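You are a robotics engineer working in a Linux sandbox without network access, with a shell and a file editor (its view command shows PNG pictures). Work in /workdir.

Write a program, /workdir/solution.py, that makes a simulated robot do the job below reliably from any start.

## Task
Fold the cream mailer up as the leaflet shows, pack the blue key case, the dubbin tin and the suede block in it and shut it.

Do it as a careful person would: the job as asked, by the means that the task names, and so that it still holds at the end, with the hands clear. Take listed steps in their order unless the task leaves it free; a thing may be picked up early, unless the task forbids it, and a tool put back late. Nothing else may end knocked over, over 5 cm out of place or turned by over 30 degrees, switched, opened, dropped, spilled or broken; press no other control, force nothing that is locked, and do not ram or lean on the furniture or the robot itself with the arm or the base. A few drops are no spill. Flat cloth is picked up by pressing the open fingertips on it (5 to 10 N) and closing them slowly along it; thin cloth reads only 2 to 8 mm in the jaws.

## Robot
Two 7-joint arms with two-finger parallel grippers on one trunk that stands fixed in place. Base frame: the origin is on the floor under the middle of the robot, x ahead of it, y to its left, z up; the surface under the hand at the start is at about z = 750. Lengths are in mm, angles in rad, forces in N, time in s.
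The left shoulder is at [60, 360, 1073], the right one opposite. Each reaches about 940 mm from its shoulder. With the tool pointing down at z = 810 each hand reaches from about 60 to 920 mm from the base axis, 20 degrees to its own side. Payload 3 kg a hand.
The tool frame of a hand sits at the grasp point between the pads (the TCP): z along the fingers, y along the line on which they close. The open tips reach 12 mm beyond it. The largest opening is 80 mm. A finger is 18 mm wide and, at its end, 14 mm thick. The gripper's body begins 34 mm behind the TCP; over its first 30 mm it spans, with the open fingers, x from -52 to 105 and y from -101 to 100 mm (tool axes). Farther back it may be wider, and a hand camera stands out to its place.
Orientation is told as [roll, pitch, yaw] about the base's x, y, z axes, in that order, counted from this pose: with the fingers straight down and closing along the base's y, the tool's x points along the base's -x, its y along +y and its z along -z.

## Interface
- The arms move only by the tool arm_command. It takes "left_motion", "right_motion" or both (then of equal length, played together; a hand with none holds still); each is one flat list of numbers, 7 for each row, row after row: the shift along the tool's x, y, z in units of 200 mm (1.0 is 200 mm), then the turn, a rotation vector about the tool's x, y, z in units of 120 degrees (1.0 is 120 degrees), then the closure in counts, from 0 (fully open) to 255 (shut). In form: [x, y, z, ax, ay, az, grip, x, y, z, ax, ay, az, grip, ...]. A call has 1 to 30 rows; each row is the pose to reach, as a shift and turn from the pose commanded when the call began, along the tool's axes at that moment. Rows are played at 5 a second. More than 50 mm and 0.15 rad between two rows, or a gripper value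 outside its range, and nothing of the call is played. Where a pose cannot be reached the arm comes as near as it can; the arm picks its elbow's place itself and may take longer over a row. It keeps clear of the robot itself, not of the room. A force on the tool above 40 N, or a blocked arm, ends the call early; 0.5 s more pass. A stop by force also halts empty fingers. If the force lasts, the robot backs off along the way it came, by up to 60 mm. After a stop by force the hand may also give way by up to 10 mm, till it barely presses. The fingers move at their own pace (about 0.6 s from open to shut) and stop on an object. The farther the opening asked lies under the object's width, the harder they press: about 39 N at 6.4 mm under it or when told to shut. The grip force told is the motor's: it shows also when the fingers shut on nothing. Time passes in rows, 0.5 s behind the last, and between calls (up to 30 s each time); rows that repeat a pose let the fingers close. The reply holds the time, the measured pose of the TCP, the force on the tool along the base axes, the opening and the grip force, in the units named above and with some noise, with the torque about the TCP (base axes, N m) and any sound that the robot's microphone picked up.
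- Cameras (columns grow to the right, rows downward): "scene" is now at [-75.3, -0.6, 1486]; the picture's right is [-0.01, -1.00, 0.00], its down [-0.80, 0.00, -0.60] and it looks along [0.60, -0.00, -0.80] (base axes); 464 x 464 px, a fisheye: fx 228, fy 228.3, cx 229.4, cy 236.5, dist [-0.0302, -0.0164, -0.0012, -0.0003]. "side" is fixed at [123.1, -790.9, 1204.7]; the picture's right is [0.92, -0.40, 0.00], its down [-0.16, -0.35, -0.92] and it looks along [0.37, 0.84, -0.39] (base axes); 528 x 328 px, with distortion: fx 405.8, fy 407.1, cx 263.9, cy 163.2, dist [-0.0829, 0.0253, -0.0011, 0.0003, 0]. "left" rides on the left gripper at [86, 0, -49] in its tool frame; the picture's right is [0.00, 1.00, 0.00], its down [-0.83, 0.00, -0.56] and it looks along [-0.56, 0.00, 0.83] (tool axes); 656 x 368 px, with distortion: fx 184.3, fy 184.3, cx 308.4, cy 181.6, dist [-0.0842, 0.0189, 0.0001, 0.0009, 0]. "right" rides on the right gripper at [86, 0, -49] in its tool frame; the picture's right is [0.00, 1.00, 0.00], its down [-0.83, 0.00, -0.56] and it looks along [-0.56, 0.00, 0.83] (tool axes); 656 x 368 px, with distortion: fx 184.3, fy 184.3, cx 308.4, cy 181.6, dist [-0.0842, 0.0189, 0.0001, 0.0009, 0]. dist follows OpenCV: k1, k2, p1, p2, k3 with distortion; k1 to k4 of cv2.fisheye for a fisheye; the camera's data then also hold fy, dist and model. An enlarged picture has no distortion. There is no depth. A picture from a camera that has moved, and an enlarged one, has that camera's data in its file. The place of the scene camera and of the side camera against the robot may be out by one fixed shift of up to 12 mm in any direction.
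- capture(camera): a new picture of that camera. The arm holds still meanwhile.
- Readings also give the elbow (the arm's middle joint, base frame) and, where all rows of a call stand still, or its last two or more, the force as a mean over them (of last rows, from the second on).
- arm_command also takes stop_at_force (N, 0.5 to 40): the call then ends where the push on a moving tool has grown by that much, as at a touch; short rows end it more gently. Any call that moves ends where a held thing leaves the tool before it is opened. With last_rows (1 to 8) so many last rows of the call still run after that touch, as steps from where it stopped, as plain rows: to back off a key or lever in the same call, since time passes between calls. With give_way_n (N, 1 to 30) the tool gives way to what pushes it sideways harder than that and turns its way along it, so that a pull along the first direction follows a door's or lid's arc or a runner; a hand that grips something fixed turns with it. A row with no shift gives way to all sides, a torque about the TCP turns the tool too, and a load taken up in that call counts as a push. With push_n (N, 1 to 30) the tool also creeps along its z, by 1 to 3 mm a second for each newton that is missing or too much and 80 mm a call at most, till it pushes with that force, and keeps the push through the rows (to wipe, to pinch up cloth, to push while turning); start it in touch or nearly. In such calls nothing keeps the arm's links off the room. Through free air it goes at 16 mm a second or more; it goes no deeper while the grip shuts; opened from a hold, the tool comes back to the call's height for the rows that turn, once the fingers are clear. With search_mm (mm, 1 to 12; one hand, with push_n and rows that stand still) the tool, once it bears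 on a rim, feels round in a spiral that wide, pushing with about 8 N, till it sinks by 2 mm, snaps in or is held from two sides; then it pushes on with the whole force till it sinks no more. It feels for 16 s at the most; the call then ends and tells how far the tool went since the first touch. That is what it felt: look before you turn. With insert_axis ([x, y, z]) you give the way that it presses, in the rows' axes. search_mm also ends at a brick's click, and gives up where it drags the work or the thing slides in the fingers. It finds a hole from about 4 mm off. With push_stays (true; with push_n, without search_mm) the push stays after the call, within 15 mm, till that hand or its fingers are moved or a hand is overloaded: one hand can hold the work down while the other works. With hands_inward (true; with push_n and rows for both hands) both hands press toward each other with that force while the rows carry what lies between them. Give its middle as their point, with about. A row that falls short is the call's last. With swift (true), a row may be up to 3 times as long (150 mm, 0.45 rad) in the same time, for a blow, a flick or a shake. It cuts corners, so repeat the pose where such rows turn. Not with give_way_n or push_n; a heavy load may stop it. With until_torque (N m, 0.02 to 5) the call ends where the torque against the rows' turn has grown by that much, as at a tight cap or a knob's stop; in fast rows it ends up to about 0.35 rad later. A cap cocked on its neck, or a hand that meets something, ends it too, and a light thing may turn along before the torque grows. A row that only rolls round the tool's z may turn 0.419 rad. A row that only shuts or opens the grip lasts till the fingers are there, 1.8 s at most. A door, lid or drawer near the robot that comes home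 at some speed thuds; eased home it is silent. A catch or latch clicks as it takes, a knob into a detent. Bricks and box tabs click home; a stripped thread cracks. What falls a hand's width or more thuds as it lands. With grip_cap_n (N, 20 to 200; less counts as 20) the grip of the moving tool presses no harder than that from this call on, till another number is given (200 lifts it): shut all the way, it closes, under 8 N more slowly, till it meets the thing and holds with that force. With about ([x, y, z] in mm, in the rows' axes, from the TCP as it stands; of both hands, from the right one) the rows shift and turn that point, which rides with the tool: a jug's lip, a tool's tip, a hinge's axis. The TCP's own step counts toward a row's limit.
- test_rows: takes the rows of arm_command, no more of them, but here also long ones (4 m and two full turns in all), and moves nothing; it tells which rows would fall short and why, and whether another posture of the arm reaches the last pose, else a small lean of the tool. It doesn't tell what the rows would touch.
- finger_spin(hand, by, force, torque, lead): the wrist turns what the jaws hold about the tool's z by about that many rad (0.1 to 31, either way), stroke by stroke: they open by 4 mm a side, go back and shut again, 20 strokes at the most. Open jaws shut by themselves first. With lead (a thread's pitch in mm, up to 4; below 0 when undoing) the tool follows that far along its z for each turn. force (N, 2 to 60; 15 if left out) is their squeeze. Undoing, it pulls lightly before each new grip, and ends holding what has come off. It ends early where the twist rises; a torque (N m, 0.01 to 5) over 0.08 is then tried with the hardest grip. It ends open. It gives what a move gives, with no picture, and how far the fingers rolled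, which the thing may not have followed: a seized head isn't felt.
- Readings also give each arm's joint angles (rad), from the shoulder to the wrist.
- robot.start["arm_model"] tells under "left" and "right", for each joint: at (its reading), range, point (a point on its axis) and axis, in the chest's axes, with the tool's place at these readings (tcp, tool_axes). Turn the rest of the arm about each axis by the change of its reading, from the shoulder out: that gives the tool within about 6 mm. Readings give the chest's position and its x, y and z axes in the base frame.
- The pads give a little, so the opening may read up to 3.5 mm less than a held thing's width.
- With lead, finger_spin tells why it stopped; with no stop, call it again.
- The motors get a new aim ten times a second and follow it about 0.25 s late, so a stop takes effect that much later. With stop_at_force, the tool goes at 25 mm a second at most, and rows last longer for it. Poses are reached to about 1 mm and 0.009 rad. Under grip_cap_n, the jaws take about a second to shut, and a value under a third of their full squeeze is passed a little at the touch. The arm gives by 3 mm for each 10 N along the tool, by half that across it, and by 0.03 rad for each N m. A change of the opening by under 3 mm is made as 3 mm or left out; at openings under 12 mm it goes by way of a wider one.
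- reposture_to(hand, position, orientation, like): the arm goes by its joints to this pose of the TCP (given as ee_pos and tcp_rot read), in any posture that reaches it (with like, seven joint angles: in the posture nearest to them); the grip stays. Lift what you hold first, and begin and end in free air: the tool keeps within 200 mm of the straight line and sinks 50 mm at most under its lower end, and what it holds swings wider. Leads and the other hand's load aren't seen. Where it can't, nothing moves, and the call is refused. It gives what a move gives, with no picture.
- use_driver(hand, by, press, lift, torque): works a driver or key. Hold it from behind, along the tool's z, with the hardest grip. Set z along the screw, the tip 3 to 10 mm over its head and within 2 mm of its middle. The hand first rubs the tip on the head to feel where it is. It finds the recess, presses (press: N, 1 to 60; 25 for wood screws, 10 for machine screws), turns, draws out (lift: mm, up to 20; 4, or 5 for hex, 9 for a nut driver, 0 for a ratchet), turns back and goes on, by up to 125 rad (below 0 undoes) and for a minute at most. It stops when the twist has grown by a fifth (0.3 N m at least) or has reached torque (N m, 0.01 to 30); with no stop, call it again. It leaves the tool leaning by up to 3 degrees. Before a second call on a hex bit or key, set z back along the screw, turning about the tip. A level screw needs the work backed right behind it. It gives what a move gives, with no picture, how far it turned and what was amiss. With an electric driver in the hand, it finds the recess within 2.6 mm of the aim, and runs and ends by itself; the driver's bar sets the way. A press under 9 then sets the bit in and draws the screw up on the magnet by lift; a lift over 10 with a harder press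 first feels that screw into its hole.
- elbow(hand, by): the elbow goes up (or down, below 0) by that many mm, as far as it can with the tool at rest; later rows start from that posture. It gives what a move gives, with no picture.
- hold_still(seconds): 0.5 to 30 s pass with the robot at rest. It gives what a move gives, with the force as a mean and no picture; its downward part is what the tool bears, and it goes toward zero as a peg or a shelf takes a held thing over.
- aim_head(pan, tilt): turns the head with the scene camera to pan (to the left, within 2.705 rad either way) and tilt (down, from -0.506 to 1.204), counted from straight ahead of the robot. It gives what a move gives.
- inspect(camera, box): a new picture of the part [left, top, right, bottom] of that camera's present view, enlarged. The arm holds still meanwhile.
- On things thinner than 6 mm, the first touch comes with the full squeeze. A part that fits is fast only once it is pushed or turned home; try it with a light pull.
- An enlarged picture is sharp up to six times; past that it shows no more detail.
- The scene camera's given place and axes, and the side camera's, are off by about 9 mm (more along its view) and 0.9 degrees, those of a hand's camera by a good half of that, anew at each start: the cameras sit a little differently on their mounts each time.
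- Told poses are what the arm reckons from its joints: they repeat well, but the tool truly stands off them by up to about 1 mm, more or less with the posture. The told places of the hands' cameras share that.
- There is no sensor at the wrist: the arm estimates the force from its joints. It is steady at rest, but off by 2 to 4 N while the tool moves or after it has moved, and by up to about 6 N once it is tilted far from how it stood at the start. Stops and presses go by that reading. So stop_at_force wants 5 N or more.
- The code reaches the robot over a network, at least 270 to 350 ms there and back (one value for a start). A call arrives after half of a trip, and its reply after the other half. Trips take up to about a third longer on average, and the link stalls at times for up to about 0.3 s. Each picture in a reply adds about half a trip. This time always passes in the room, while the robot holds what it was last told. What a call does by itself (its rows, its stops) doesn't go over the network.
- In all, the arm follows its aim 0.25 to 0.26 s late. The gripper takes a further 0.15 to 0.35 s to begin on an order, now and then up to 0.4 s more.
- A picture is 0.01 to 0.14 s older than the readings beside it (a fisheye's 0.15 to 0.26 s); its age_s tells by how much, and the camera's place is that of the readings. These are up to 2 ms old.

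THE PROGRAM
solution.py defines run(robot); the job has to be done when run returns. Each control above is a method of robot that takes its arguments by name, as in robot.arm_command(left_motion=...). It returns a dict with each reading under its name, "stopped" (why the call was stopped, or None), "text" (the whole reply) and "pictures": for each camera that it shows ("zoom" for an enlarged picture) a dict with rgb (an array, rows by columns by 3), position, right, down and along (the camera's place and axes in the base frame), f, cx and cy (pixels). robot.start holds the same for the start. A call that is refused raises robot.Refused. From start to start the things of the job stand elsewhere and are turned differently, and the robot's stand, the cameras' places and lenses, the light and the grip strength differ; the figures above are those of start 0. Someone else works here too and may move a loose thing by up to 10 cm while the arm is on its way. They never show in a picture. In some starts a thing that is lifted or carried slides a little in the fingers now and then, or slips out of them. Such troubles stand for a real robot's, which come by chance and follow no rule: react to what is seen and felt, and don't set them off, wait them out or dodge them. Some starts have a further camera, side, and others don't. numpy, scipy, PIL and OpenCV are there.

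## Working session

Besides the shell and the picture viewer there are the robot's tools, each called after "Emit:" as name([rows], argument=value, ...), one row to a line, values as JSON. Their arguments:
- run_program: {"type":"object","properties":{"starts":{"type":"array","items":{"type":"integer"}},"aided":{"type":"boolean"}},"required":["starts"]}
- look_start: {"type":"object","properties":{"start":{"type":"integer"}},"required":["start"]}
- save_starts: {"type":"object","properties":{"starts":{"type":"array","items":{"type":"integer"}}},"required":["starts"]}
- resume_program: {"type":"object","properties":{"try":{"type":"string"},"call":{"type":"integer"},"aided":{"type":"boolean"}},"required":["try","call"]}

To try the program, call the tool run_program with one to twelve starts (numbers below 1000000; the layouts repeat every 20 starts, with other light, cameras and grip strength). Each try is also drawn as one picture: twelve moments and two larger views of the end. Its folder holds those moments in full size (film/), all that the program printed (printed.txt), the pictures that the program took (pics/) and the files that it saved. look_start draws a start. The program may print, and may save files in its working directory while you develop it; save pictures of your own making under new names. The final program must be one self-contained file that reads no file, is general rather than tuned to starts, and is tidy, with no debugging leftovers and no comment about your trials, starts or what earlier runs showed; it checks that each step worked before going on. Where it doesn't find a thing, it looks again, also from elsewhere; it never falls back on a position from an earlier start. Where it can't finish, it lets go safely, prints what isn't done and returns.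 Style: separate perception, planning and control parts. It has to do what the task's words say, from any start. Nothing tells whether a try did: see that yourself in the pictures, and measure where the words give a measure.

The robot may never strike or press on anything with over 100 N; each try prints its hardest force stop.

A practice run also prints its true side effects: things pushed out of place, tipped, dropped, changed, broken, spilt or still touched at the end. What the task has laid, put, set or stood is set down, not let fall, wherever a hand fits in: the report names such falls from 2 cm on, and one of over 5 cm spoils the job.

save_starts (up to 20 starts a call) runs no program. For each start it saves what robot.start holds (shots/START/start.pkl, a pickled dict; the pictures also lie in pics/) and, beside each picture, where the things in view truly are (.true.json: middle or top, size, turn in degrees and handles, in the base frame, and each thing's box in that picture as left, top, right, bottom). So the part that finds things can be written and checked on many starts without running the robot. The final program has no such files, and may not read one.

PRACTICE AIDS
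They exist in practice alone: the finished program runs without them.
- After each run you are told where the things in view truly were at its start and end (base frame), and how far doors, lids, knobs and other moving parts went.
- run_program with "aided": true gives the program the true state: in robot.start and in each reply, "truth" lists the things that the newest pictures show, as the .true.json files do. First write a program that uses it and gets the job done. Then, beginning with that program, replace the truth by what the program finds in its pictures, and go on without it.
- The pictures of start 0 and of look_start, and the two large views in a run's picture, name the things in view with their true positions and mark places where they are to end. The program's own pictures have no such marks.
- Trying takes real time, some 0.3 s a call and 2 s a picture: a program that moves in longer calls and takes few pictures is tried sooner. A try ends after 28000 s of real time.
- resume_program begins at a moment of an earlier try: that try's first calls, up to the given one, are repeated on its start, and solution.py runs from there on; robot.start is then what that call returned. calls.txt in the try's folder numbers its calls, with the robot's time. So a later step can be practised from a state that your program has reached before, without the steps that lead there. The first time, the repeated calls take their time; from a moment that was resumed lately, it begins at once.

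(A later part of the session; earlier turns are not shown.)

Emit:
run_program(starts=[0], aided=true)

```text
start 0: the program ran to its end; ended at 11 s after 7 calls; force stops 0; side effects: none; picture: runs/002_start0/film.png
truly, at the start (base frame, mm): cream mailer middle [408.0, 44.0, 751.0], turned -112.0 degrees; blue key case middle [676.0, 262.0, 758.0], turned 77.0 degrees; cream mailer inside top [412.0, 42.0, 753.0], turned -112.0 degrees; dubbin tin middle [428.0, -261.0, 758.0], turned 13.0 degrees; suede block middle [553.0, -365.0, 758.0], turned -113.0 degrees; cream mailer left inner wall middle [481.0, 220.0, 751.0], turned to 0.0 degrees (shut 90.0, open 0.0); cream mailer left wall top middle [468.0, 189.0, 751.0], turned to 0.0 degrees (shut 90.0, open 0.0); cream mailer left outer wall middle [455.0, 158.0, 751.0], turned to -0.0 degrees (shut 90.0, open 0.0); cream mailer left back ear middle [531.0, 117.0, 751.0], turned to 0.0 degrees (shut 90.0, open 0.0); cream mailer left front ear middle [373.0, 182.0, 751.0], turned to -0.0 degrees (shut 90.0, open 0.0); cream mailer right lid wing middle [528.0, -119.0, 751.0], turned to 0.0 degrees (shut 90.0, open 0.0); cream mailer left lid wing middle [608.0, 74.0, 751.0], turned to 0.0 degrees (shut 90.0, open 0.0); cream mailer right back ear middle [443.0, -95.0, 751.0], turned to 0.0 degrees (shut 90.0, open 0.0); cream mailer back wall middle [489.0, 10.0, 751.0], turned to -0.0 degrees (shut 90.0, open 0.0); cream mailer right inner wall middle [335.0, -133.0, 751.0], turned to 0.0 degrees (shut 90.0, open 0.0); cream mailer right wall top middle [348.0, -102.0, 751.0], turned to 0.0 degrees (shut 90.0, open 0.0)
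truly, at the end (base frame, mm): cream mailer middle [408.0, 44.0, 751.0], turned -112.0 degrees; blue key case middle [676.0, 262.0, 758.0], turned 77.0 degrees; cream mailer inside top [412.0, 42.0, 753.0], turned -112.0 degrees; dubbin tin middle [428.0, -261.0, 758.0], turned 13.0 degrees; suede block middle [553.0, -365.0, 758.0], turned -113.0 degrees; leaflet middle [773.0, -80.0, 895.0], turned -101.0 degrees; cream mailer tuck flap middle [643.0, -53.0, 751.0], turned to -0.0 degrees (shut 90.0, open 0.0); cream mailer lid middle [567.0, -22.0, 751.0], turned to -0.0 degrees (shut 90.0, open 0.0); cream mailer left lid wing middle [608.0, 74.0, 751.0], turned to 0.0 degrees (shut 90.0, open 0.0); cream mailer right lid wing middle [528.0, -119.0, 751.0], turned to 0.0 degrees (shut 90.0, open 0.0); cream mailer back wall middle [489.0, 10.0, 751.0], turned to -0.0 degrees (shut 90.0, open 0.0); cream mailer left back ear middle [531.0, 117.0, 751.0], turned to 0.0 degrees (shut 90.0, open 0.0); cream mailer right back ear middle [443.0, -95.0, 751.0], turned to 0.0 degrees (shut 90.0, open 0.0); cream mailer left outer wall middle [455.0, 158.0, 751.0], turned to -0.0 degrees (shut 90.0, open 0.0); cream mailer right outer wall middle [361.0, -71.0, 751.0], turned to -0.0 degrees (shut 90.0, open 0.0); cream mailer left wall top middle [468.0, 189.0, 751.0], turned to 0.0 degrees (shut 90.0, open 0.0)
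truly, parts that move: cream mailer left inner wall turns from 90 (shut) to 0 (open) degrees: 0 at the start, 0 to 0 on the way, 0 at the end; cream mailer left wall top turns from 90 (shut) to 0 (open) degrees: 0 at the start, 0 to 0 on the way, 0 at the end; cream mailer left outer wall turns from 90 (shut) to 0 (open) degrees: -0 at the start, -0 to -0 on the way, -0 at the end; cream mailer left back ear turns from 90 (shut) to 0 (open) degrees: 0 at the start, 0 to 0 on the way, 0 at the end; cream mailer left front ear turns from 90 (shut) to 0 (open) degrees: -0 at the start, -0 to -0 on the way, -0 at the end; cream mailer right lid wing turns from 90 (shut) to 0 (open) degrees: 0 at the start, 0 to 0 on the way, 0 at the end; cream mailer left lid wing turns from 90 (shut) to 0 (open) degrees: 0 at the start, 0 to 0 on the way, 0 at the end; cream mailer right back ear turns from 90 (shut) to 0 (open) degrees: 0 at the start, 0 to 0 on the way, 0 at the end
[443.0, -95.0, 751.0], 'handles': [[432.0, -112.0, 751.0]], 'moves': 'turns', 'axis': [-0.92, 0.38, 0.0], 'pivot': [455.0, -73.0, 751.0], 'now': 0.0, 'shut_open': [90.0, 0.0]}, {'name': 'cream mailer back wall', 'centre': [489.0, 10.0, 751.0], 'moves': 'turns', 'axis': [-0.38, -0.92, 0.0], 'pivot': [460.0, 22.0, 751.0], 'now': -0.0, 'shut_open': [90.0, 0.0]}, {'name': 'cream mailer right inner wall', 'centre': [335.0, -133.0, 751.0], 'handles': [[327.0, -154.0, 751.0]], 'moves': 'turns', 'axis': [-0.92, 0.38, 0.0], 'pivot': [346.0, -105.0, 751.0], 'now': 0.0, 'shut_open': [90.0, 0.0]}, {'name': 'cream mailer right wall top', 'centre': [348.0, -102.0, 751.0], 'moves': 'turns', 'axis': [-0.92, 0.38, 0.0], 'pivot': [349.0, -99.0, 751.0], 'now': 0.0, 'shut_open': [90.0, 0.0]}]
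['Refused', 'start']
time_s: 3.0
left_ee_pos: [399.6, 400.0, 1050.1]
left_tcp_rot: [0.0, 0.0, -0.004]
left_contact_force: [0.8, -0.8, -0.3]
left_wrist_torque: [0.08, -0.02, -0.07]
left_grip_width: 80.0
left_finger_force: 0.0
left_joint angles: [-0.079, -0.632, -0.037, 2.723, -0.024, 1.051, -0.099]
left_elbow: [-60.0, 354.0, 1377.0]
right_ee_pos: [496.3, -206.8, 1025.8]
right_tcp_rot: [0.0, 0.0, 0.0]
right_contact_force: [0.3, -0.9, -0.7]
right_wrist_torque: [0.12, 0.09, -0.04]
right_grip_width: 80.0
right_finger_force: 0.0
right_joint angles: [0.218, -0.199, 0.117, 2.417, 0.03, 0.922, 0.314]
right_elbow: [74.8, -346.9, 1399.0]
chest position: [-0.3, -0.0, 1073.0]
chest axes: [[1.0, 0.0001, 0.0], [-0.0001, 1.0, 0.0], [0.0, 0.0, 1.0]]
head pan, tilt: [-0.005, 0.929]
time_s: 9.3
left_ee_pos: [400.1, 399.9, 1050.0]
left_tcp_rot: [0.0, 0.002, -0.004]
left_contact_force: [1.9, -0.2, -1.0]
left_wrist_torque: [-0.01, 0.17, -0.01]
left_grip_width: 80.0
left_finger_force: 0.1
left_joint angles: [-0.079, -0.63, -0.037, 2.723, -0.026, 1.051, -0.099]
left_elbow: [-59.1, 353.8, 1376.9]
right_ee_pos: [620.4, -29.9, 979.8]
right_tcp_rot: [0.032, -1.449, -0.035]
right_contact_force: [-2.5, 0.0, -2.1]
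right_wrist_torque: [0.26, -0.49, -0.34]
right_grip_width: 80.0
right_finger_force: 0.1
right_joint angles: [0.562, 0.318, 0.119, 2.208, -2.313, 1.014, -3.609]
right_elbow: [204.0, -258.0, 1348.0]
chest position: [-0.2, -0.0, 1073.0]
chest axes: [[1.0, 0.0, 0.0], [0.0, 1.0, 0.0], [0.0, 0.0, 1.0]]
head pan, tilt: [-0.005, 0.929]
taken
position [561.9 -29.6 900.3]
right [0.0024 1.     0.0056]
down [-0.4575 -0.0038  0.8892]
along [ 0.8892 -0.0047  0.4574]
f 241.8
cx 326.5
cy 263.0
age_s 0.031
rgb (373, 656, 3)
```

```bash
cd /workdir; ls -R runs/002_start0; cat runs/002_start0/calls.txt; head -c 3000 runs/002_start0/printed.txt
```

```text
runs/002_start0:
calls.txt
film
film.png
pics
printed.txt
solution.py

runs/002_start0/film:
00_0s.png
01_0s.png
02_0s.png
03_9s.png
04_9s.png
05_9s.png
06_9s.png
07_9s.png
08_9s.png
09_11s.png
10_11s.png
11_11s.png

runs/002_start0/pics:
000_left.json
000_left.png
000_right.json
000_right.png
000_scene.json
000_scene.png
000_side.json
000_side.png
001_zoom.json
001_zoom.png
002_zoom.json
002_zoom.png
006_right.json
006_right.png
007_zoom.json
007_zoom.png
008_side.json
008_side.png
1 0.3 s inspect
2 0.8 s inspect
3 3.0 s reposture_to
4 9.3 s reposture_to
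5 9.7 s capture
6 10.2 s inspect
7 10.8 s capture
4.13 times; it has an f, cx and cy of its own
position [-7.530e+01 -5.000e-01  1.486e+03]
right [-0.0057 -1.      0.    ]
down [-0.8009  0.0046 -0.5988]
along [ 0.5988 -0.0034 -0.8009]
f 942.6
cx 156.6
cy 534.5
age_s 0.197
rgb (464, 464, 3)
position [-7.530e+01 -5.000e-01  1.486e+03]
right [-0.0057 -1.      0.    ]
down [-0.8009  0.0045 -0.5988]
along [ 0.5988 -0.0034 -0.8009]
f 705.8
cx 265.2
cy 193.8
age_s 0.194
rgb (464, 464, 3)
[{'name': 'cream mailer', 'centre': [408.0, 44.0, 751.0], 'size': [186.0, 113.0, 3.0], 'yaw': -112.0, 'tilt': 0, 'foot_top_z': [750.0, 753.0]}, {'name': 'blue key case', 'centre': [676.0, 262.0, 758.0], 'size': [95.0, 50.0, 17.0], 'yaw': 77.0, 'tilt': 0, 'foot_top_z': [750.0, 767.0]}, {'name': 'cream mailer inside', 'top': [412.0, 42.0, 753.0], 'size': [142.0, 86.0], 'yaw': -112.0}, {'name': 'dubbin tin', 'centre': [428.0, -261.0, 758.0], 'size': [48.0, 48.0, 17.0], 'yaw': 13.0, 'tilt': 0, 'foot_top_z': [750.0, 767.0]}, {'name': 'suede block', 'centre': [553.0, -365.0, 758.0], 'size': [62.0, 30.0, 17.0], 'yaw': -113.0, 'tilt': 0, 'foot_top_z': [750.0, 767.0]}, {'name': 'cream mailer left inner wall', 'centre': [481.0, 220.0, 751.0], 'handles': [[489.0, 241.0, 751.0]], 'moves': 'turns', 'axis': [0.92, -0.38, 0.0], 'pivot': [469.0, 192.0, 751.0], 'now': 0.0, 'shut_open': [90.0, 0.0]}, {'name': 'cream mailer left wall top', 'centre': [468.0, 189.0, 751.0], 'moves': 'turns', 'axis': [0.92, -0.38, 0.0], 'pivot': [467.0, 186.0, 751.0], 'now': 0.0, 'shut_open': [90.0, 0.0]}, {'name': 'cream mailer left outer wall', 'centre': [455.0, 158.0, 751.0], 'moves': 'turns', 'axis': [0.92, -0.38, 0.0], 'pivot': [444.0, 130.0, 751.0], 'now': -0.0, 'shut_open': [90.0, 0.0]}, {'name': 'cream mailer left back ear',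 'centre': [531.0, 117.0, 751.0], 'handles': [[535.0, 137.0, 751.0]], 'moves': 'turns', 'axis': [0.92, -0.38, 0.0], 'pivot': [523.0, 93.0, 751.0], 'now': 0.0, 'shut_open': [90.0, 0.0]}, {'name': 'cream mailer left front ear', 'centre': [373.0, 182.0, 751.0], 'handles': [[384.0, 199.0, 751.0]], 'moves': 'turns', 'axis': [0.92, -0.38, 0.0], 'pivot': [361.0, 160.0, 751.0], 'now': -0.0, 'shut_open': [90.0, 0.0]}, {'name': 'cream mailer right lid wing', 'centre': [528.0, -119.0, 751.0], 'handles': [[530.0, -143.0, 751.0]], 'moves': 'turns', 'axis': [-0.92, 0.38, 0.0], 'pivot': [535.0, -97.0, 751.0], 'now': 0.0, 'shut_open': [90.0, 0.0]}, {'name': 'cream mailer left lid wing', 'centre': [608.0, 74.0, 751.0], 'handles': [[627.0, 90.0, 751.0]], 'moves': 'turns', 'axis': [0.92, -0.38, 0.0], 'pivot': [597.0, 54.0, 751.0], 'now': 0.0, 'shut_open': [90.0, 0.0]}, {'name': 'cream mailer right back ear', 'centre': [443.0, -95.0, 751.0], 'handles': [[432.0, -112.0, 751.0]], 'moves': 'turns', 'axis': [-0.92, 0.38, 0.0], 'pivot': [455.0, -73.0, 751.0], 'now': 0.0, 'shut_open': [90.0, 0.0]}, {'name': 'cream mailer back wall', 'centre': [489.0, 10.0, 751.0], 'moves': 'turns', 'axis': [-0.38, -0.92, 0.0], 'pivot': [460.0, 22.0, 751.0], 'now': -0.0, '
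```

View /workdir/runs/002_start0/film.png

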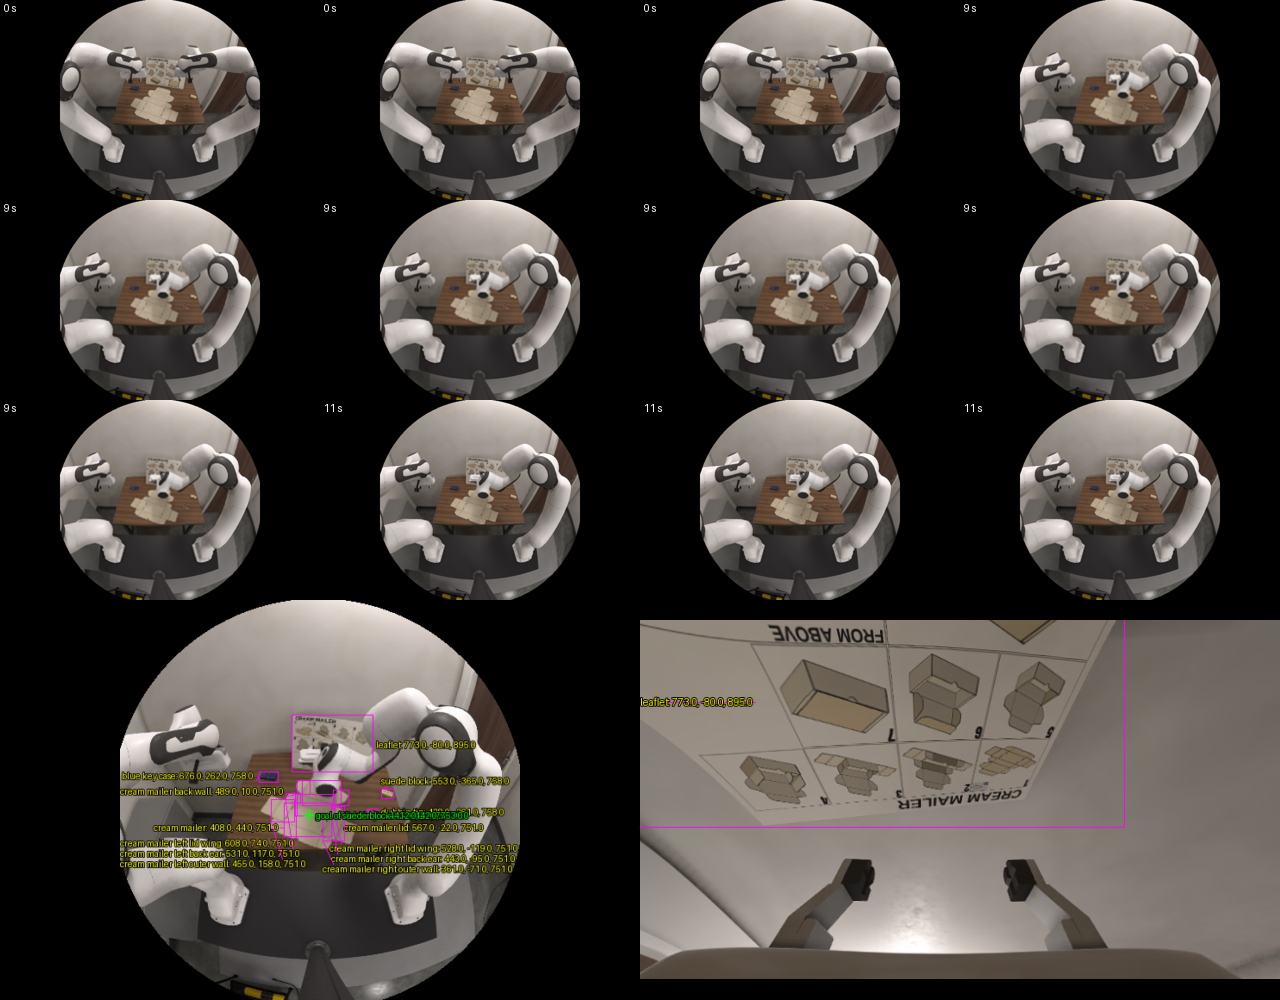

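```bash
cd /workdir; cat > solution.py <<'E'
import numpy as np, cv2
def run(robot):
    r=robot.reposture_to(hand='left', position=[400,400,1050], orientation=[0,0,0])
    r=robot.reposture_to(hand='right', position=[600,-50,1000], orientation=[0,-0.54,-0.19])
    r=robot.capture(camera='right')
    for box in ([160,60,460,300],[160,170,310,290],[300,170,460,290],[160,90,310,210],[300,90,460,210]):
        r=robot.inspect(camera='right', box=box)
    r=robot.reposture_to(hand='right', position=[470,20,1050], orientation=[0,0.6,-0.38])
    r=robot.capture(camera='right')
    r=robot.inspect(camera='right', box=[100,0,520,300])
E
```

```text
(no output)
```

Emit:
run_program(starts=[0])

```text
start 0: the program ran to its end; ended at 12 s after 11 calls; force stops 0; side effects: none; picture: runs/003_start0/film.png
truly, at the start (base frame, mm): cream mailer middle [408.0, 44.0, 751.0], turned -112.0 degrees; blue key case middle [676.0, 262.0, 758.0], turned 77.0 degrees; cream mailer inside top [412.0, 42.0, 753.0], turned -112.0 degrees; dubbin tin middle [428.0, -261.0, 758.0], turned 13.0 degrees; suede block middle [553.0, -365.0, 758.0], turned -113.0 degrees; cream mailer left inner wall middle [481.0, 220.0, 751.0], turned to 0.0 degrees (shut 90.0, open 0.0); cream mailer left wall top middle [468.0, 189.0, 751.0], turned to 0.0 degrees (shut 90.0, open 0.0); cream mailer left outer wall middle [455.0, 158.0, 751.0], turned to -0.0 degrees (shut 90.0, open 0.0); cream mailer left back ear middle [531.0, 117.0, 751.0], turned to 0.0 degrees (shut 90.0, open 0.0); cream mailer left front ear middle [373.0, 182.0, 751.0], turned to -0.0 degrees (shut 90.0, open 0.0); cream mailer right lid wing middle [528.0, -119.0, 751.0], turned to 0.0 degrees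 (shut 90.0, open 0.0); cream mailer left lid wing middle [608.0, 74.0, 751.0], turned to 0.0 degrees (shut 90.0, open 0.0); cream mailer right back ear middle [443.0, -95.0, 751.0], turned to 0.0 degrees (shut 90.0, open 0.0); cream mailer back wall middle [489.0, 10.0, 751.0], turned to -0.0 degrees (shut 90.0, open 0.0); cream mailer right inner wall middle [335.0, -133.0, 751.0], turned to 0.0 degrees (shut 90.0, open 0.0); cream mailer right wall top middle [348.0, -102.0, 751.0], turned to 0.0 degrees (shut 90.0, open 0.0)
truly, at the end (base frame, mm): cream mailer middle [408.0, 44.0, 751.0], turned -112.0 degrees; blue key case middle [676.0, 262.0, 758.0], turned 77.0 degrees; cream mailer inside top [412.0, 42.0, 753.0], turned -112.0 degrees; dubbin tin middle [428.0, -261.0, 758.0], turned 13.0 degrees; suede block middle [553.0, -365.0, 758.0], turned -113.0 degrees; cream mailer back wall middle [489.0, 10.0, 751.0], turned to -0.0 degrees (shut 90.0, open 0.0); cream mailer lid middle [567.0, -22.0, 751.0], turned to -0.0 degrees (shut 90.0, open 0.0); cream mailer left back ear middle [531.0, 117.0, 751.0], turned to 0.0 degrees (shut 90.0, open 0.0); cream mailer right back ear middle [443.0, -95.0, 751.0], turned to 0.0 degrees (shut 90.0, open 0.0); cream mailer left outer wall middle [455.0, 158.0, 751.0], turned to -0.0 degrees (shut 90.0, open 0.0); cream mailer right outer wall middle [361.0, -71.0, 751.0], turned to -0.0 degrees (shut 90.0, open 0.0); cream mailer left lid wing middle [608.0, 74.0, 751.0], turned to 0.0 degrees (shut 90.0, open 0.0); cream mailer right lid wing middle [528.0, -119.0, 751.0], turned to 0.0 degrees (shut 90.0, open 0.0); cream mailer front wall middle [328.0, 77.0, 751.0], turned to 0.0 degrees (shut 90.0, open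 0.0); cream mailer left wall top middle [468.0, 189.0, 751.0], turned to 0.0 degrees (shut 90.0, open 0.0); cream mailer right wall top middle [348.0, -102.0, 751.0], turned to 0.0 degrees (shut 90.0, open 0.0)
truly, parts that move: cream mailer left inner wall turns from 90 (shut) to 0 (open) degrees: 0 at the start, 0 to 0 on the way, 0 at the end; cream mailer left wall top turns from 90 (shut) to 0 (open) degrees: 0 at the start, 0 to 0 on the way, 0 at the end; cream mailer left outer wall turns from 90 (shut) to 0 (open) degrees: -0 at the start, -0 to -0 on the way, -0 at the end; cream mailer left back ear turns from 90 (shut) to 0 (open) degrees: 0 at the start, 0 to 0 on the way, 0 at the end; cream mailer left front ear turns from 90 (shut) to 0 (open) degrees: -0 at the start, -0 to -0 on the way, -0 at the end; cream mailer right lid wing turns from 90 (shut) to 0 (open) degrees: 0 at the start, 0 to 0 on the way, 0 at the end; cream mailer left lid wing turns from 90 (shut) to 0 (open) degrees: 0 at the start, 0 to 0 on the way, 0 at the end; cream mailer right back ear turns from 90 (shut) to 0 (open) degrees: 0 at the start, 0 to 0 on the way, 0 at the end
```

```bash
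cd /workdir; ls runs/003_start0/pics; python3 -c "
import cv2,glob,numpy as np
fs=sorted(glob.glob('runs/003_start0/pics/*zoom.png'))
ims=[cv2.imread(f)[::-1,::-1] for f in fs]
print([i.shape for i in ims])
H=max(i.shape[0] for i in ims);W=max(i.shape[1] for i in ims)
ims=[cv2.copyMakeBorder(i,0,H-i.shape[0],0,W-i.shape[1],0) for i in ims]
o=np.vstack([np.hstack([ims[0],ims[5]]),np.hstack([ims[2],ims[1]]),np.hstack([ims[4],ims[3]])])
o=np.clip(o*1.4,0,255).astype('uint8')
cv2.imwrite('pics/leaf.png',cv2.resize(o,None,fx=1.3,fy=1.3,interpolation=cv2.INTER_CUBIC))
"
```

```text
000_left.json
000_left.png
000_right.json
000_right.png
000_scene.json
000_scene.png
000_side.json
000_side.png
004_right.json
004_right.png
005_zoom.json
005_zoom.png
006_zoom.json
006_zoom.png
007_zoom.json
007_zoom.png
008_zoom.json
008_zoom.png
009_zoom.json
009_zoom.png
012_right.json
012_right.png
013_zoom.json
013_zoom.png
[(373, 656, 3), (373, 656, 3), (373, 656, 3), (373, 656, 3), (373, 656, 3), (373, 656, 3)]
```

View /workdir/pics/leaf.png

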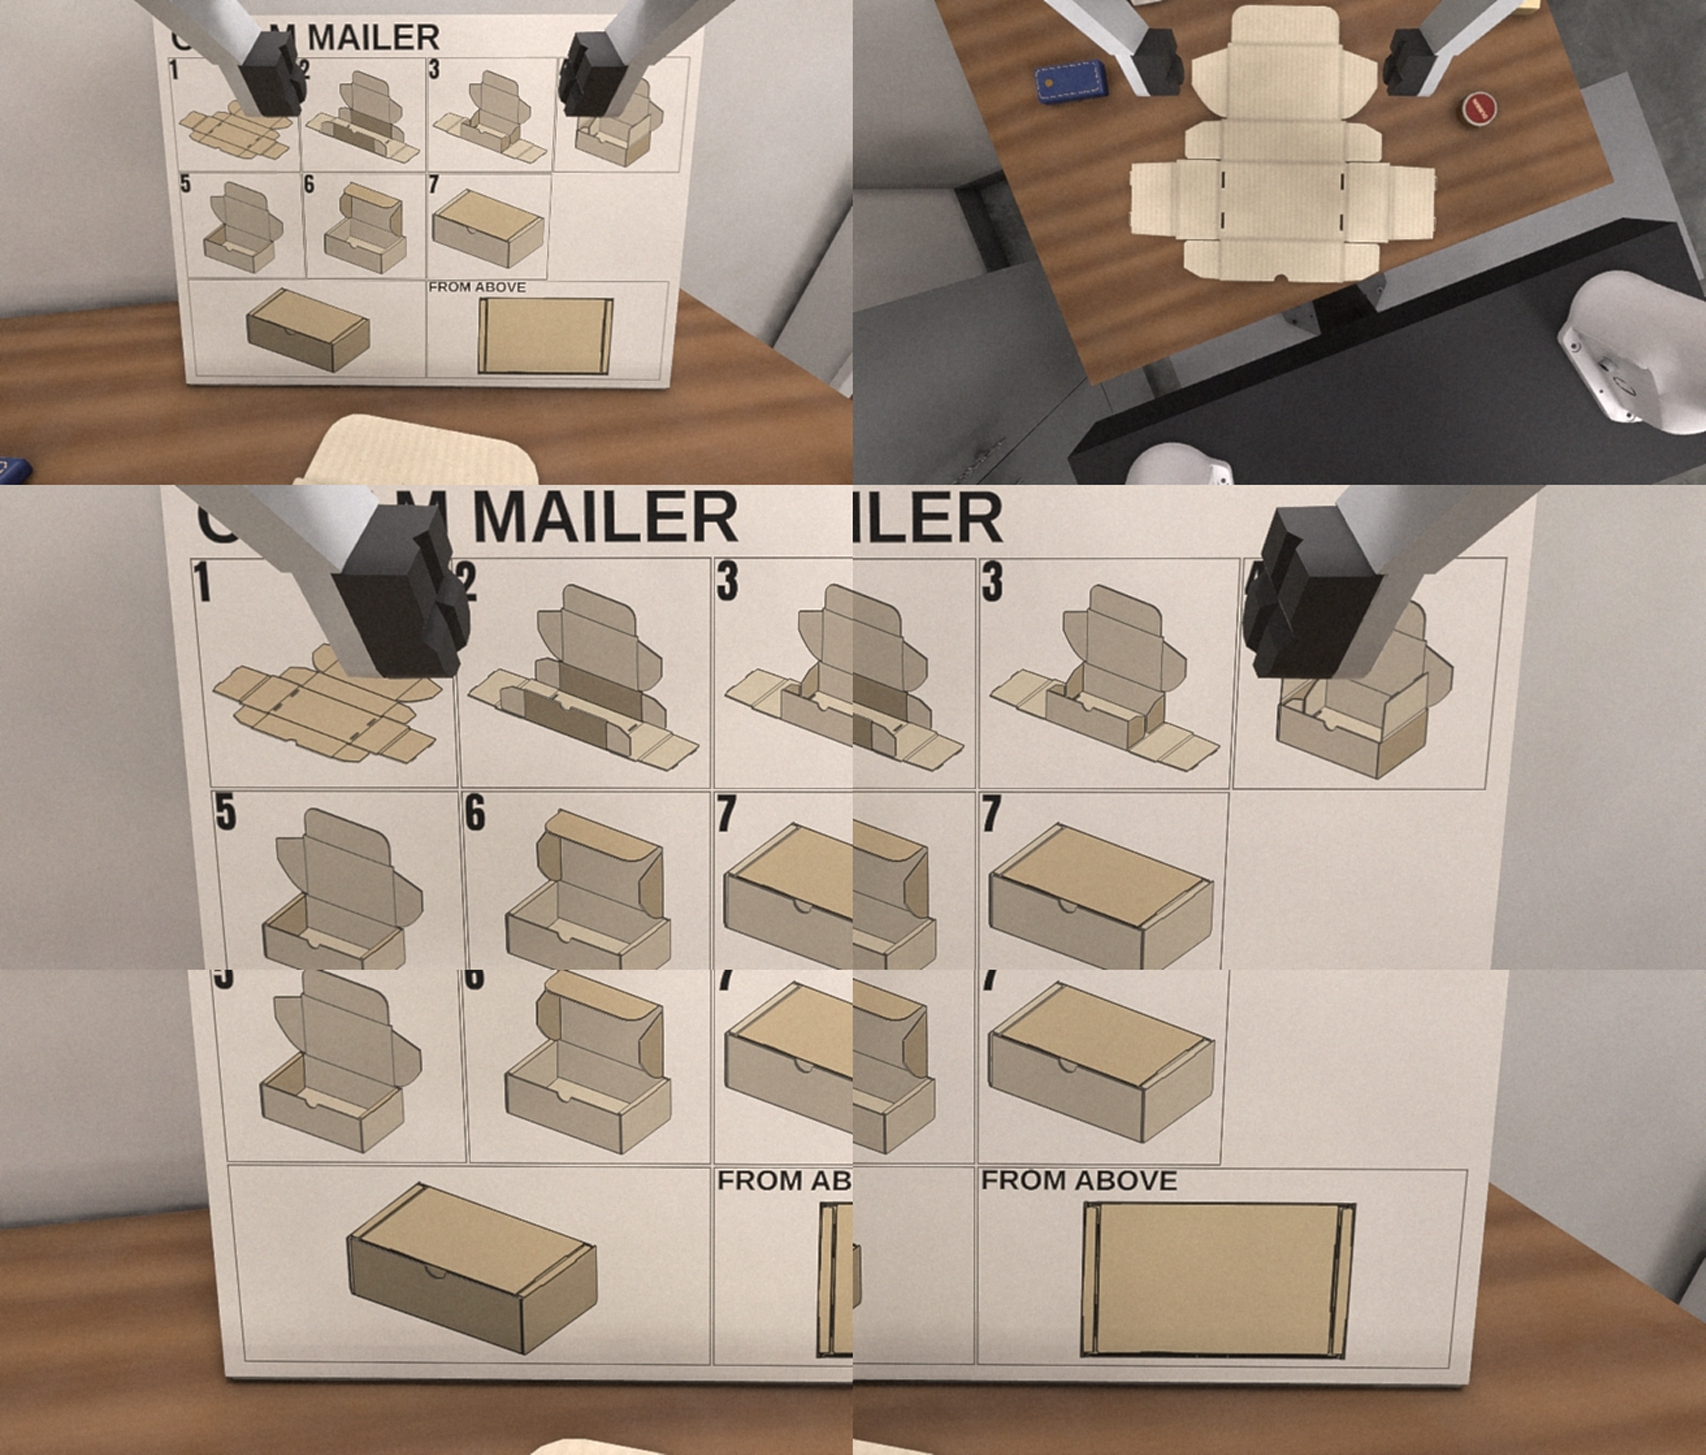

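```bash
cd /workdir; python3 - <<'E'
import json,glob,numpy as np
from collections import defaultdict
acc=defaultdict(lambda: defaultdict(list))
for s in range(20):
    th={}
    for f in glob.glob(f'shots/{s}/pics/*.true.json'):
        for t in json.load(open(f))['things']: th[t['name']]=t
    m=th['cream mailer']; c=np.array(m['centre']); 
    # refine yaw from parts
    a=np.radians(m['yaw'])
    R=np.array([[np.cos(a),-np.sin(a),0],[np.sin(a),np.cos(a),0],[0,0,1]])
    for n,t in th.items():
        if n.startswith('cream mailer '):
            for k in ('centre','pivot','top'):
                if k in t: acc[n][k].append(R.T@(np.array(t[k])-c))
            if 'handles' in t: acc[n]['h'].append(R.T@(np.array(t['handles'][0])-c))
            if 'axis' in t: acc[n]['ax'].append(R.T@np.array(t['axis']))
    if 'leaflet' in th: print(s,th['leaflet']['centre'],th['leaflet']['yaw'], c, m['yaw'])
np.set_printoptions(precision=1,suppress=True)
for n in sorted(acc):
    print(n,len(acc[n].get('centre',[])),{k:np.mean(v,0) for k,v in acc[n].items()})
E
```

```text
1 [848.0, 40.0, 895.0] -96.0 [ 434. -136.  751.] -63.0
4 [814.0, 124.0, 895.0] -88.0 [497.  30. 751.] -178.0
5 [779.0, 173.0, 895.0] -90.0 [406.  -7. 751.] -66.0
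6 [795.0, 175.0, 895.0] -94.0 [421.  49. 751.] -79.0
7 [874.0, 3.0, 895.0] -90.0 [464.  -7. 751.] -105.0
10 [787.0, -26.0, 895.0] -101.0 [418.  13. 751.] -121.0
12 [761.0, -182.0, 895.0] -103.0 [439.  43. 751.] -88.0
13 [851.0, 134.0, 895.0] -85.0 [489. 103. 751.] -125.0
15 [857.0, 43.0, 895.0] -90.0 [493.  52. 751.] -66.0
16 [784.0, -25.0, 895.0] -94.0 [417.  24. 751.] -65.0
17 [775.0, -69.0, 895.0] -100.0 [403.   3. 751.] -91.0
19 [903.0, 104.0, 895.0] -86.0 [535.  36. 751.] 82.0
cream mailer back wall 17 {'centre': array([-0.2, 87.2,  0. ]), 'pivot': array([-0.2, 56.3,  0. ]), 'ax': array([1., 0., 0.])}
cream mailer front wall 11 {'centre': array([  0.1, -86.7,   0. ]), 'pivot': array([  0.3, -56.6,   0. ]), 'ax': array([-1., -0.,  0.])}
cream mailer inside 0 {'top': array([-0.,  4.,  2.])}
cream mailer left back ear 16 {'centre': array([-115.2,   85.3,    0. ]), 'pivot': array([-90.1,  87.5,   0. ]), 'h': array([-134.7,   81.5,    0. ]), 'ax': array([-0.,  1.,  0.])}
cream mailer left front ear 11 {'centre': array([-114.5,  -85.9,    0. ]), 'pivot': array([-89.5, -88.2,   0. ]), 'h': array([-134.1,  -82.1,    0. ]), 'ax': array([-0.,  1.,  0.])}
cream mailer left inner wall 14 {'centre': array([-191.1,   -0.4,    0. ]), 'pivot': array([-161. ,   -0.3,    0. ]), 'h': array([-213.3,   -0.4,    0. ]), 'ax': array([-0.,  1.,  0.])}
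cream mailer left lid wing 17 {'centre': array([-105. ,  172.9,    0. ]), 'pivot': array([-82.3, 170.6,   0. ]), 'h': array([-126.4,  184.3,    0. ]), 'ax': array([-0.,  1.,  0.])}
cream mailer left outer wall 14 {'centre': array([-124.1,   -0.3,    0. ]), 'pivot': array([-93.3,  -0.3,   0. ]), 'ax': array([-0.,  1.,  0.])}
cream mailer left wall top 14 {'centre': array([-157.7,   -0.5,    0. ]), 'pivot': array([-154.3,   -0.4,    0. ]), 'ax': array([-0.,  1.,  0.])}
cream mailer lid 15 {'centre': array([ -0.5, 172.3,   0. ]), 'pivot': array([ -0.4, 117.3,   0. ]), 'ax': array([1., 0., 0.])}
cream mailer right back ear 12 {'centre': array([114.7,  85.6,   0. ]), 'pivot': array([89.8, 87.7,  0. ]), 'h': array([134.3,  81.8,   0. ]), 'ax': array([ 0., -1.,  0.])}
cream mailer right front ear 9 {'centre': array([115.1, -85.3,   0. ]), 'pivot': array([ 89.9, -87.6,   0. ]), 'h': array([134.5, -81.2,   0. ]), 'ax': array([ 0., -1.,  0.])}
cream mailer right inner wall 13 {'centre': array([191.2,   0.5,   0. ]), 'pivot': array([160.9,   0.3,   0. ]), 'h': array([213.4,   0.4,   0. ]), 'ax': array([ 0., -1.,  0.])}
cream mailer right lid wing 10 {'centre': array([104.3, 173. ,   0. ]), 'pivot': array([ 81.9, 170.9,   0. ]), 'h': array([126. , 184.6,   0. ]), 'ax': array([ 0., -1.,  0.])}
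cream mailer right outer wall 10 {'centre': array([124.1,   0.3,   0. ]), 'pivot': array([93.2,  0.4,  0. ]), 'ax': array([ 0., -1.,  0.])}
cream mailer right wall top 13 {'centre': array([157.6,   0.4,   0. ]), 'pivot': array([154.1,   0.4,   0. ]), 'ax': array([ 0., -1.,  0.])}
cream mailer tuck flap 12 {'centre': array([ -0.6, 254. ,   0. ]), 'pivot': array([ -0.5, 226.9,   0. ]), 'h': array([ -0.8, 273.1,   0. ]), 'ax': array([1., 0., 0.])}
```

```bash
cd /workdir; cat > solution.py <<'E'
import numpy as np, cv2, time
def run(robot):
    t=time.time()
    r=robot.reposture_to(hand='left', position=[400,400,1050], orientation=[0,0,0])
    c=np.array([408,44.]); a=np.radians(-112); X=np.array([np.cos(a),np.sin(a)]); Y=np.array([-np.sin(a),np.cos(a)])
    for u,v in ((120,-40),(120,80),(70,200),(0,-40)):
        p=c+u*X+(v+40)*Y
        r=robot.reposture_to(hand='right', position=[p[0],p[1],900], orientation=[0,0.6,-0.38])
        r=robot.inspect(camera='right', box=[168,70,448,230])
    r=robot.reposture_to(hand='right', position=[450,-200,900], orientation=[0,0,0])
    r=robot.capture(camera='side')
    def proj(P,cam):
        d=np.array(P)-cam['position']; return cam['cx']+cam['f']*d@cam['right']/(d@cam['along']),cam['cy']+cam['f']*d@cam['down']/(d@cam['along'])
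    u,v=proj([450,-200,950],r['pictures']['side'])
    box=[int(u-110),int(v-70),int(u+110),int(v+70)]
    u,v=proj([450,-200,910],r['pictures']['side'])
    box2=[int(u-45),int(v-28),int(u+45),int(v+28)]
    for yaw in (-0.52,1.05):
        r=robot.reposture_to(hand='right', position=[450,-200,900], orientation=[0,0,yaw])
        robot.inspect(camera='side',box=box)
        robot.inspect(camera='side',box=box2)
    t=time.time()
    r=robot.arm_command(right_motion=[0,0,0,0,0,0,255]*3)
    print(time.time()-t, r['text'], r.keys(), r['pictures'].keys())
    robot.inspect(camera='side',box=box2)
    t=time.time()
    r=robot.hold_still(seconds=5)
    print(time.time()-t, r.keys())
    r=robot.test_rows(right_motion=[0,0,0,0,0,1,255,0,0,0,0,0,-1,255])
    print(r)
E
```

```text
(no output)
```

Emit:
run_program(starts=[0], aided=true)

```text
start 0: the program ran to its end; ended at 29 s after 21 calls; force stops 0; side effects: none; picture: runs/004_start0/film.png
truly, at the start (base frame, mm): cream mailer middle [408.0, 44.0, 751.0], turned -112.0 degrees; blue key case middle [676.0, 262.0, 758.0], turned 77.0 degrees; cream mailer inside top [412.0, 42.0, 753.0], turned -112.0 degrees; dubbin tin middle [428.0, -261.0, 758.0], turned 13.0 degrees; suede block middle [553.0, -365.0, 758.0], turned -113.0 degrees; cream mailer left inner wall middle [481.0, 220.0, 751.0], turned to 0.0 degrees (shut 90.0, open 0.0); cream mailer left wall top middle [468.0, 189.0, 751.0], turned to 0.0 degrees (shut 90.0, open 0.0); cream mailer left outer wall middle [455.0, 158.0, 751.0], turned to -0.0 degrees (shut 90.0, open 0.0); cream mailer left back ear middle [531.0, 117.0, 751.0], turned to 0.0 degrees (shut 90.0, open 0.0); cream mailer left front ear middle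 [373.0, 182.0, 751.0], turned to -0.0 degrees (shut 90.0, open 0.0); cream mailer right lid wing middle [528.0, -119.0, 751.0], turned to 0.0 degrees (shut 90.0, open 0.0); cream mailer left lid wing middle [608.0, 74.0, 751.0], turned to 0.0 degrees (shut 90.0, open 0.0); cream mailer right back ear middle [443.0, -95.0, 751.0], turned to 0.0 degrees (shut 90.0, open 0.0); cream mailer back wall middle [489.0, 10.0, 751.0], turned to -0.0 degrees (shut 90.0, open 0.0); cream mailer right inner wall middle [335.0, -133.0, 751.0], turned to 0.0 degrees (shut 90.0, open 0.0); cream mailer right wall top middle [348.0, -102.0, 751.0], turned to 0.0 degrees (shut 90.0, open 0.0)
truly, at the end (base frame, mm): cream mailer middle [408.0, 44.0, 751.0], turned -112.0 degrees; blue key case middle [676.0, 262.0, 758.0], turned 77.0 degrees; cream mailer inside top [412.0, 42.0, 753.0], turned -112.0 degrees; dubbin tin middle [428.0, -261.0, 758.0], turned 13.0 degrees; suede block middle [553.0, -365.0, 758.0], turned -113.0 degrees; cream mailer right back ear middle [443.0, -95.0, 751.0], turned to 0.0 degrees (shut 90.0, open 0.0); cream mailer right lid wing middle [528.0, -119.0, 751.0], turned to 0.0 degrees (shut 90.0, open 0.0); cream mailer right inner wall middle [335.0, -133.0, 751.0], turned to 0.0 degrees (shut 90.0, open 0.0); cream mailer right wall top middle [348.0, -102.0, 751.0], turned to 0.0 degrees (shut 90.0, open 0.0); cream mailer right outer wall middle [361.0, -71.0, 751.0], turned to -0.0 degrees (shut 90.0, open 0.0); cream mailer lid middle [567.0, -22.0, 751.0], turned to -0.0 degrees (shut 90.0, open 0.0); cream mailer back wall middle [489.0, 10.0, 751.0], turned to -0.0 degrees (shut 90.0, open 0.0); cream mailer right front ear middle [285.0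, -30.0, 751.0], turned to -0.0 degrees (shut 90.0, open 0.0); cream mailer tuck flap middle [643.0, -53.0, 751.0], turned to -0.0 degrees (shut 90.0, open 0.0); cream mailer front wall middle [328.0, 77.0, 751.0], turned to 0.0 degrees (shut 90.0, open 0.0); leaflet middle [773.0, -80.0, 895.0], turned -101.0 degrees
truly, parts that move: cream mailer left inner wall turns from 90 (shut) to 0 (open) degrees: 0 at the start, 0 to 0 on the way, 0 at the end; cream mailer left wall top turns from 90 (shut) to 0 (open) degrees: 0 at the start, 0 to 0 on the way, 0 at the end; cream mailer left outer wall turns from 90 (shut) to 0 (open) degrees: -0 at the start, -0 to -0 on the way, -0 at the end; cream mailer left back ear turns from 90 (shut) to 0 (open) degrees: 0 at the start, 0 to 0 on the way, 0 at the end; cream mailer left front ear turns from 90 (shut) to 0 (open) degrees: -0 at the start, -0 to -0 on the way, -0 at the end; cream mailer right lid wing turns from 90 (shut) to 0 (open) degrees: 0 at the start, 0 to 0 on the way, 0 at the end; cream mailer left lid wing turns from 90 (shut) to 0 (open) degrees: 0 at the start, 0 to 0 on the way, 0 at the end; cream mailer right back ear turns from 90 (shut) to 0 (open) degrees: 0 at the start, 0 to 0 on the way, 0 at the end
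dubbin tin', 'centre': [428.0, -261.0, 758.0], 'size': [48.0, 48.0, 17.0], 'yaw': 13.0, 'tilt': 0, 'foot_top_z': [750.0, 767.0]}, {'name': 'suede block', 'centre': [553.0, -365.0, 758.0], 'size': [62.0, 30.0, 17.0], 'yaw': -113.0, 'tilt': 0, 'foot_top_z': [750.0, 767.0]}, {'name': 'cream mailer right back ear', 'centre': [443.0, -95.0, 751.0], 'handles': [[432.0, -112.0, 751.0]], 'moves': 'turns', 'axis': [-0.92, 0.38, 0.0], 'pivot': [455.0, -73.0, 751.0], 'now': 0.0, 'shut_open': [90.0, 0.0]}, {'name': 'cream mailer right lid wing', 'centre': [528.0, -119.0, 751.0], 'handles': [[530.0, -143.0, 751.0]], 'moves': 'turns', 'axis': [-0.92, 0.38, 0.0], 'pivot': [535.0, -97.0, 751.0], 'now': 0.0, 'shut_open': [90.0, 0.0]}, {'name': 'cream mailer right inner wall', 'centre': [335.0, -133.0, 751.0], 'handles': [[327.0, -154.0, 751.0]], 'moves': 'turns', 'axis': [-0.92, 0.38, 0.0], 'pivot': [346.0, -105.0, 751.0], 'now': 0.0, 'shut_open': [90.0, 0.0]}, {'name': 'cream mailer right wall top', 'centre': [348.0, -102.0, 751.0], 'moves': 'turns', 'axis': [-0.92, 0.38, 0.0], 'pivot': [349.0, -99.0, 751.0], 'now': 0.0, 'shut_open': [90.0, 0.0]}, {'name': 'cream mailer right outer wall', 'centre': [361.0, -71.0, 751.0], 'moves': 'turns', 'axis': [-0.92, 0.38, 0.0], 'pivot': [372.0, -43.0, 751.0], 'now': -0.0, 'shut_open': [90.0, 0.0]}, {'name': 'cream mailer lid', 'centre': [567.0, -22.0, 751.0], 'moves': 'turns', 'axis': [-0.38, -0.92, 0.0], 'pivot': [517.0, -1.0, 751.0], 'now': -0.0, 'shut_open': [90.0, 0.0]}, {'name': 'cream mailer back wall', 'centre': [489.0, 10.0, 751.0], 'moves': 'turns', 'axis': [-0.38, -0.92, 0.0], 'pivot': [460.0, 22.0, 751.0], 'now': -0.0, 'shut_open': [90.0, 0.0]}, {'name': 'cream mailer right front ear', 'centre': [285.0, -30.0, 751.0], 'handles': [[281.0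, -50.0, 751.0]], 'moves': 'turns', 'axis': [-0.92, 0.38, 0.0], 'pivot': [293.0, -6.0, 751.0], 'now': -0.0, 'shut_open': [90.0, 0.0]}, {'name': 'cream mailer tuck flap', 'centre': [643.0, -53.0, 751.0], 'handles': [[661.0, -61.0, 751.0]], 'moves': 'turns', 'axis': [-0.38, -0.92, 0.0], 'pivot': [618.0, -43.0, 751.0], 'now': -0.0, 'shut_open': [90.0, 0.0]}, {'name': 'cream mailer front wall', 'centre': [328.0, 77.0, 751.0], 'moves': 'turns', 'axis': [0.38, 0.92, 0.0], 'pivot': [356.0, 65.0, 751.0], 'now': 0.0, 'shut_open': [90.0, 0.0]}, {'name': 'leaflet', 'centre': [773.0, -80.0, 895.0], 'size': [420.0, 136.0, 290.0], 'yaw': -101.0, 'tilt': 0, 'foot_top_z': [750.0, 1040.0]}], 'pictures': {}}
```

```bash
cd /workdir; d=$(ls -d runs/*/ | tail -1); ls $d/pics; cat $d/calls.txt; cut -c1-600 $d/printed.txt; python3 -c "
import cv2,glob,numpy as np
fs=sorted(glob.glob('$d/pics/*zoom.png'))
ims=[cv2.imread(f) for f in fs]
print([i.shape for i in ims])
a=[i[::-1,::-1] for i in ims[:4]]
cv2.imwrite('pics/a.png',cv2.resize(np.vstack([np.hstack(a[:2]),np.hstack(a[2:4])]),None,fx=1.4,fy=1.4,interpolation=cv2.INTER_CUBIC))
a=ims[4:]+[ims[4]*0]
cv2.imwrite('pics/b.png',cv2.resize(np.vstack([np.hstack(a[:2]),np.hstack(a[2:4]),np.hstack(a[4:6])]),None,fx=1.3,fy=1.3,interpolation=cv2.INTER_CUBIC))
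"
```

```text
000_left.json
000_left.png
000_right.json
000_right.png
000_scene.json
000_scene.png
000_side.json
000_side.png
003_zoom.json
003_zoom.png
006_zoom.json
006_zoom.png
008_zoom.json
008_zoom.png
010_zoom.json
010_zoom.png
013_side.json
013_side.png
015_zoom.json
015_zoom.png
016_zoom.json
016_zoom.png
019_zoom.json
019_zoom.png
020_zoom.json
020_zoom.png
023_zoom.json
023_zoom.png
1 2.0 s reposture_to
2 3.8 s reposture_to
3 4.2 s inspect
4 5.9 s reposture_to
5 6.2 s inspect
6 8.3 s reposture_to
7 8.7 s inspect
8 10.6 s reposture_to
9 10.9 s inspect
10 13.1 s reposture_to
11 13.4 s capture
12 15.3 s reposture_to
13 15.7 s inspect
14 16.2 s inspect
15 19.4 s reposture_to
16 19.8 s inspect
17 20.3 s inspect
18 22.5 s arm_command
19 22.8 s inspect
20 28.8 s hold_still
21 29.2 s test_rows
1.7864739894866943 time_s: 22.5
left_ee_pos: [400.0, 400.2, 1049.9]
left_tcp_rot: [0.0, 0.002, -0.002]
left_contact_force: [0.3, -0.5, 0.6]
left_mean force: [0.33, -0.47, 0.68]
left_wrist_torque: [0.04, -0.01, 0.1]
left_grip_width: 80.0
left_finger_force: 0.0
left_joint angles: [-0.079, -0.63, -0.037, 2.723, -0.026, 1.051, -0.098]
left_elbow: [-59.0, 354.1, 1376.9]
right_ee_pos: [450.1, -199.9, 900.0]
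right_tcp_rot: [0.002, 0.004, 1.045]
right_contact_force: [-0.6, -0.4, -1.0]
right_mean force: [-0.54, -0.38, -1.05]
right_wrist_torque: [-0.04, 0.02, 0.11]
right_grip_width: 0.0
right_finger_force: 29.8
right_joint angles: [0.48, -0.056, -0.093, 2.653, -0.01, 0.548, -0.649]
right_elbow: [121.0, -337.2, 1393.0]
right joints allow a turn about the tool's z of: [2.618, -2.967]
chest position: [-0.2, -0.0, 1073.0]
chest axes: [[1.0, 0.0, 0.0], [0.0, 1.0, 0.0], [0.0, 0.0, 1.0]]
head pan, tilt: [-0.005, 0.929] dict_keys(['stopped', 'text', 'time_s', 'left_ee_pos', 'left_tcp_rot', 'left_contact_force', 'left_mean force', 'left_wrist_torque', 'left_grip_width', 'left_finger_force', 'left_joint angles', 'left_elbow', 'right_ee_pos', 'right_tcp_rot', 'right_contact_force', 'right_mean force', 'right_wrist_torque', 'right_grip_width', 'right_finger_force', 'right_joint angles', 'right_elbow', "right joints allow a turn about the tool's z of", 'chest position', 'chest axes', 'head pan, tilt', 'truth', 'pictures']) dict_keys([])
4.151702880859375 dict_keys(['stopped', 'text', 'time_s', 'left_ee_pos', 'left_tcp_rot', 'left_contact_force', 'left_mean force', 'left_wrist_torque', 'left_grip_width', 'left_finger_force', 'left_joint angles', 'left_elbow', 'right_ee_pos', 'right_tcp_rot', 'right_contact_force', 'right_mean force', 'right_wrist_torque', 'right_grip_width', 'right_finger_force', 'right_joint angles', 'right_elbow', 'chest position', 'chest axes', 'head pan, tilt', 'truth', 'pictures'])
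{'stopped': None, 'text': 'every row is in reach', 'every row is in reach': '', 'truth': [{'name': 'cream mailer', 'centre': [408.0, 44.0, 751.0], 'size': [186.0, 113.0, 3.0], 'yaw': -112.0, 'tilt': 0, 'foot_top_z': [750.0, 753.0]}, {'name': 'blue key case', 'centre': [676.0, 262.0, 758.0], 'size': [95.0, 50.0, 17.0], 'yaw': 77.0, 'tilt': 0, 'foot_top_z': [750.0, 767.0]}, {'name': 'cream mailer inside', 'top': [412.0, 42.0, 753.0], 'size': [142.0, 86.0], 'yaw': -112.0}, {'name': 'dubbin tin', 'centre': [428.0, -261.0, 758.0], 'size': [48.0, 48.0, 17.0], 'yaw': 13.0, 'tilt': 0, 'foot_top_z': [7
[(373, 656, 3), (373, 656, 3), (373, 656, 3), (373, 656, 3), (328, 528, 3), (328, 528, 3), (328, 528, 3), (328, 528, 3), (328, 528, 3)]
```

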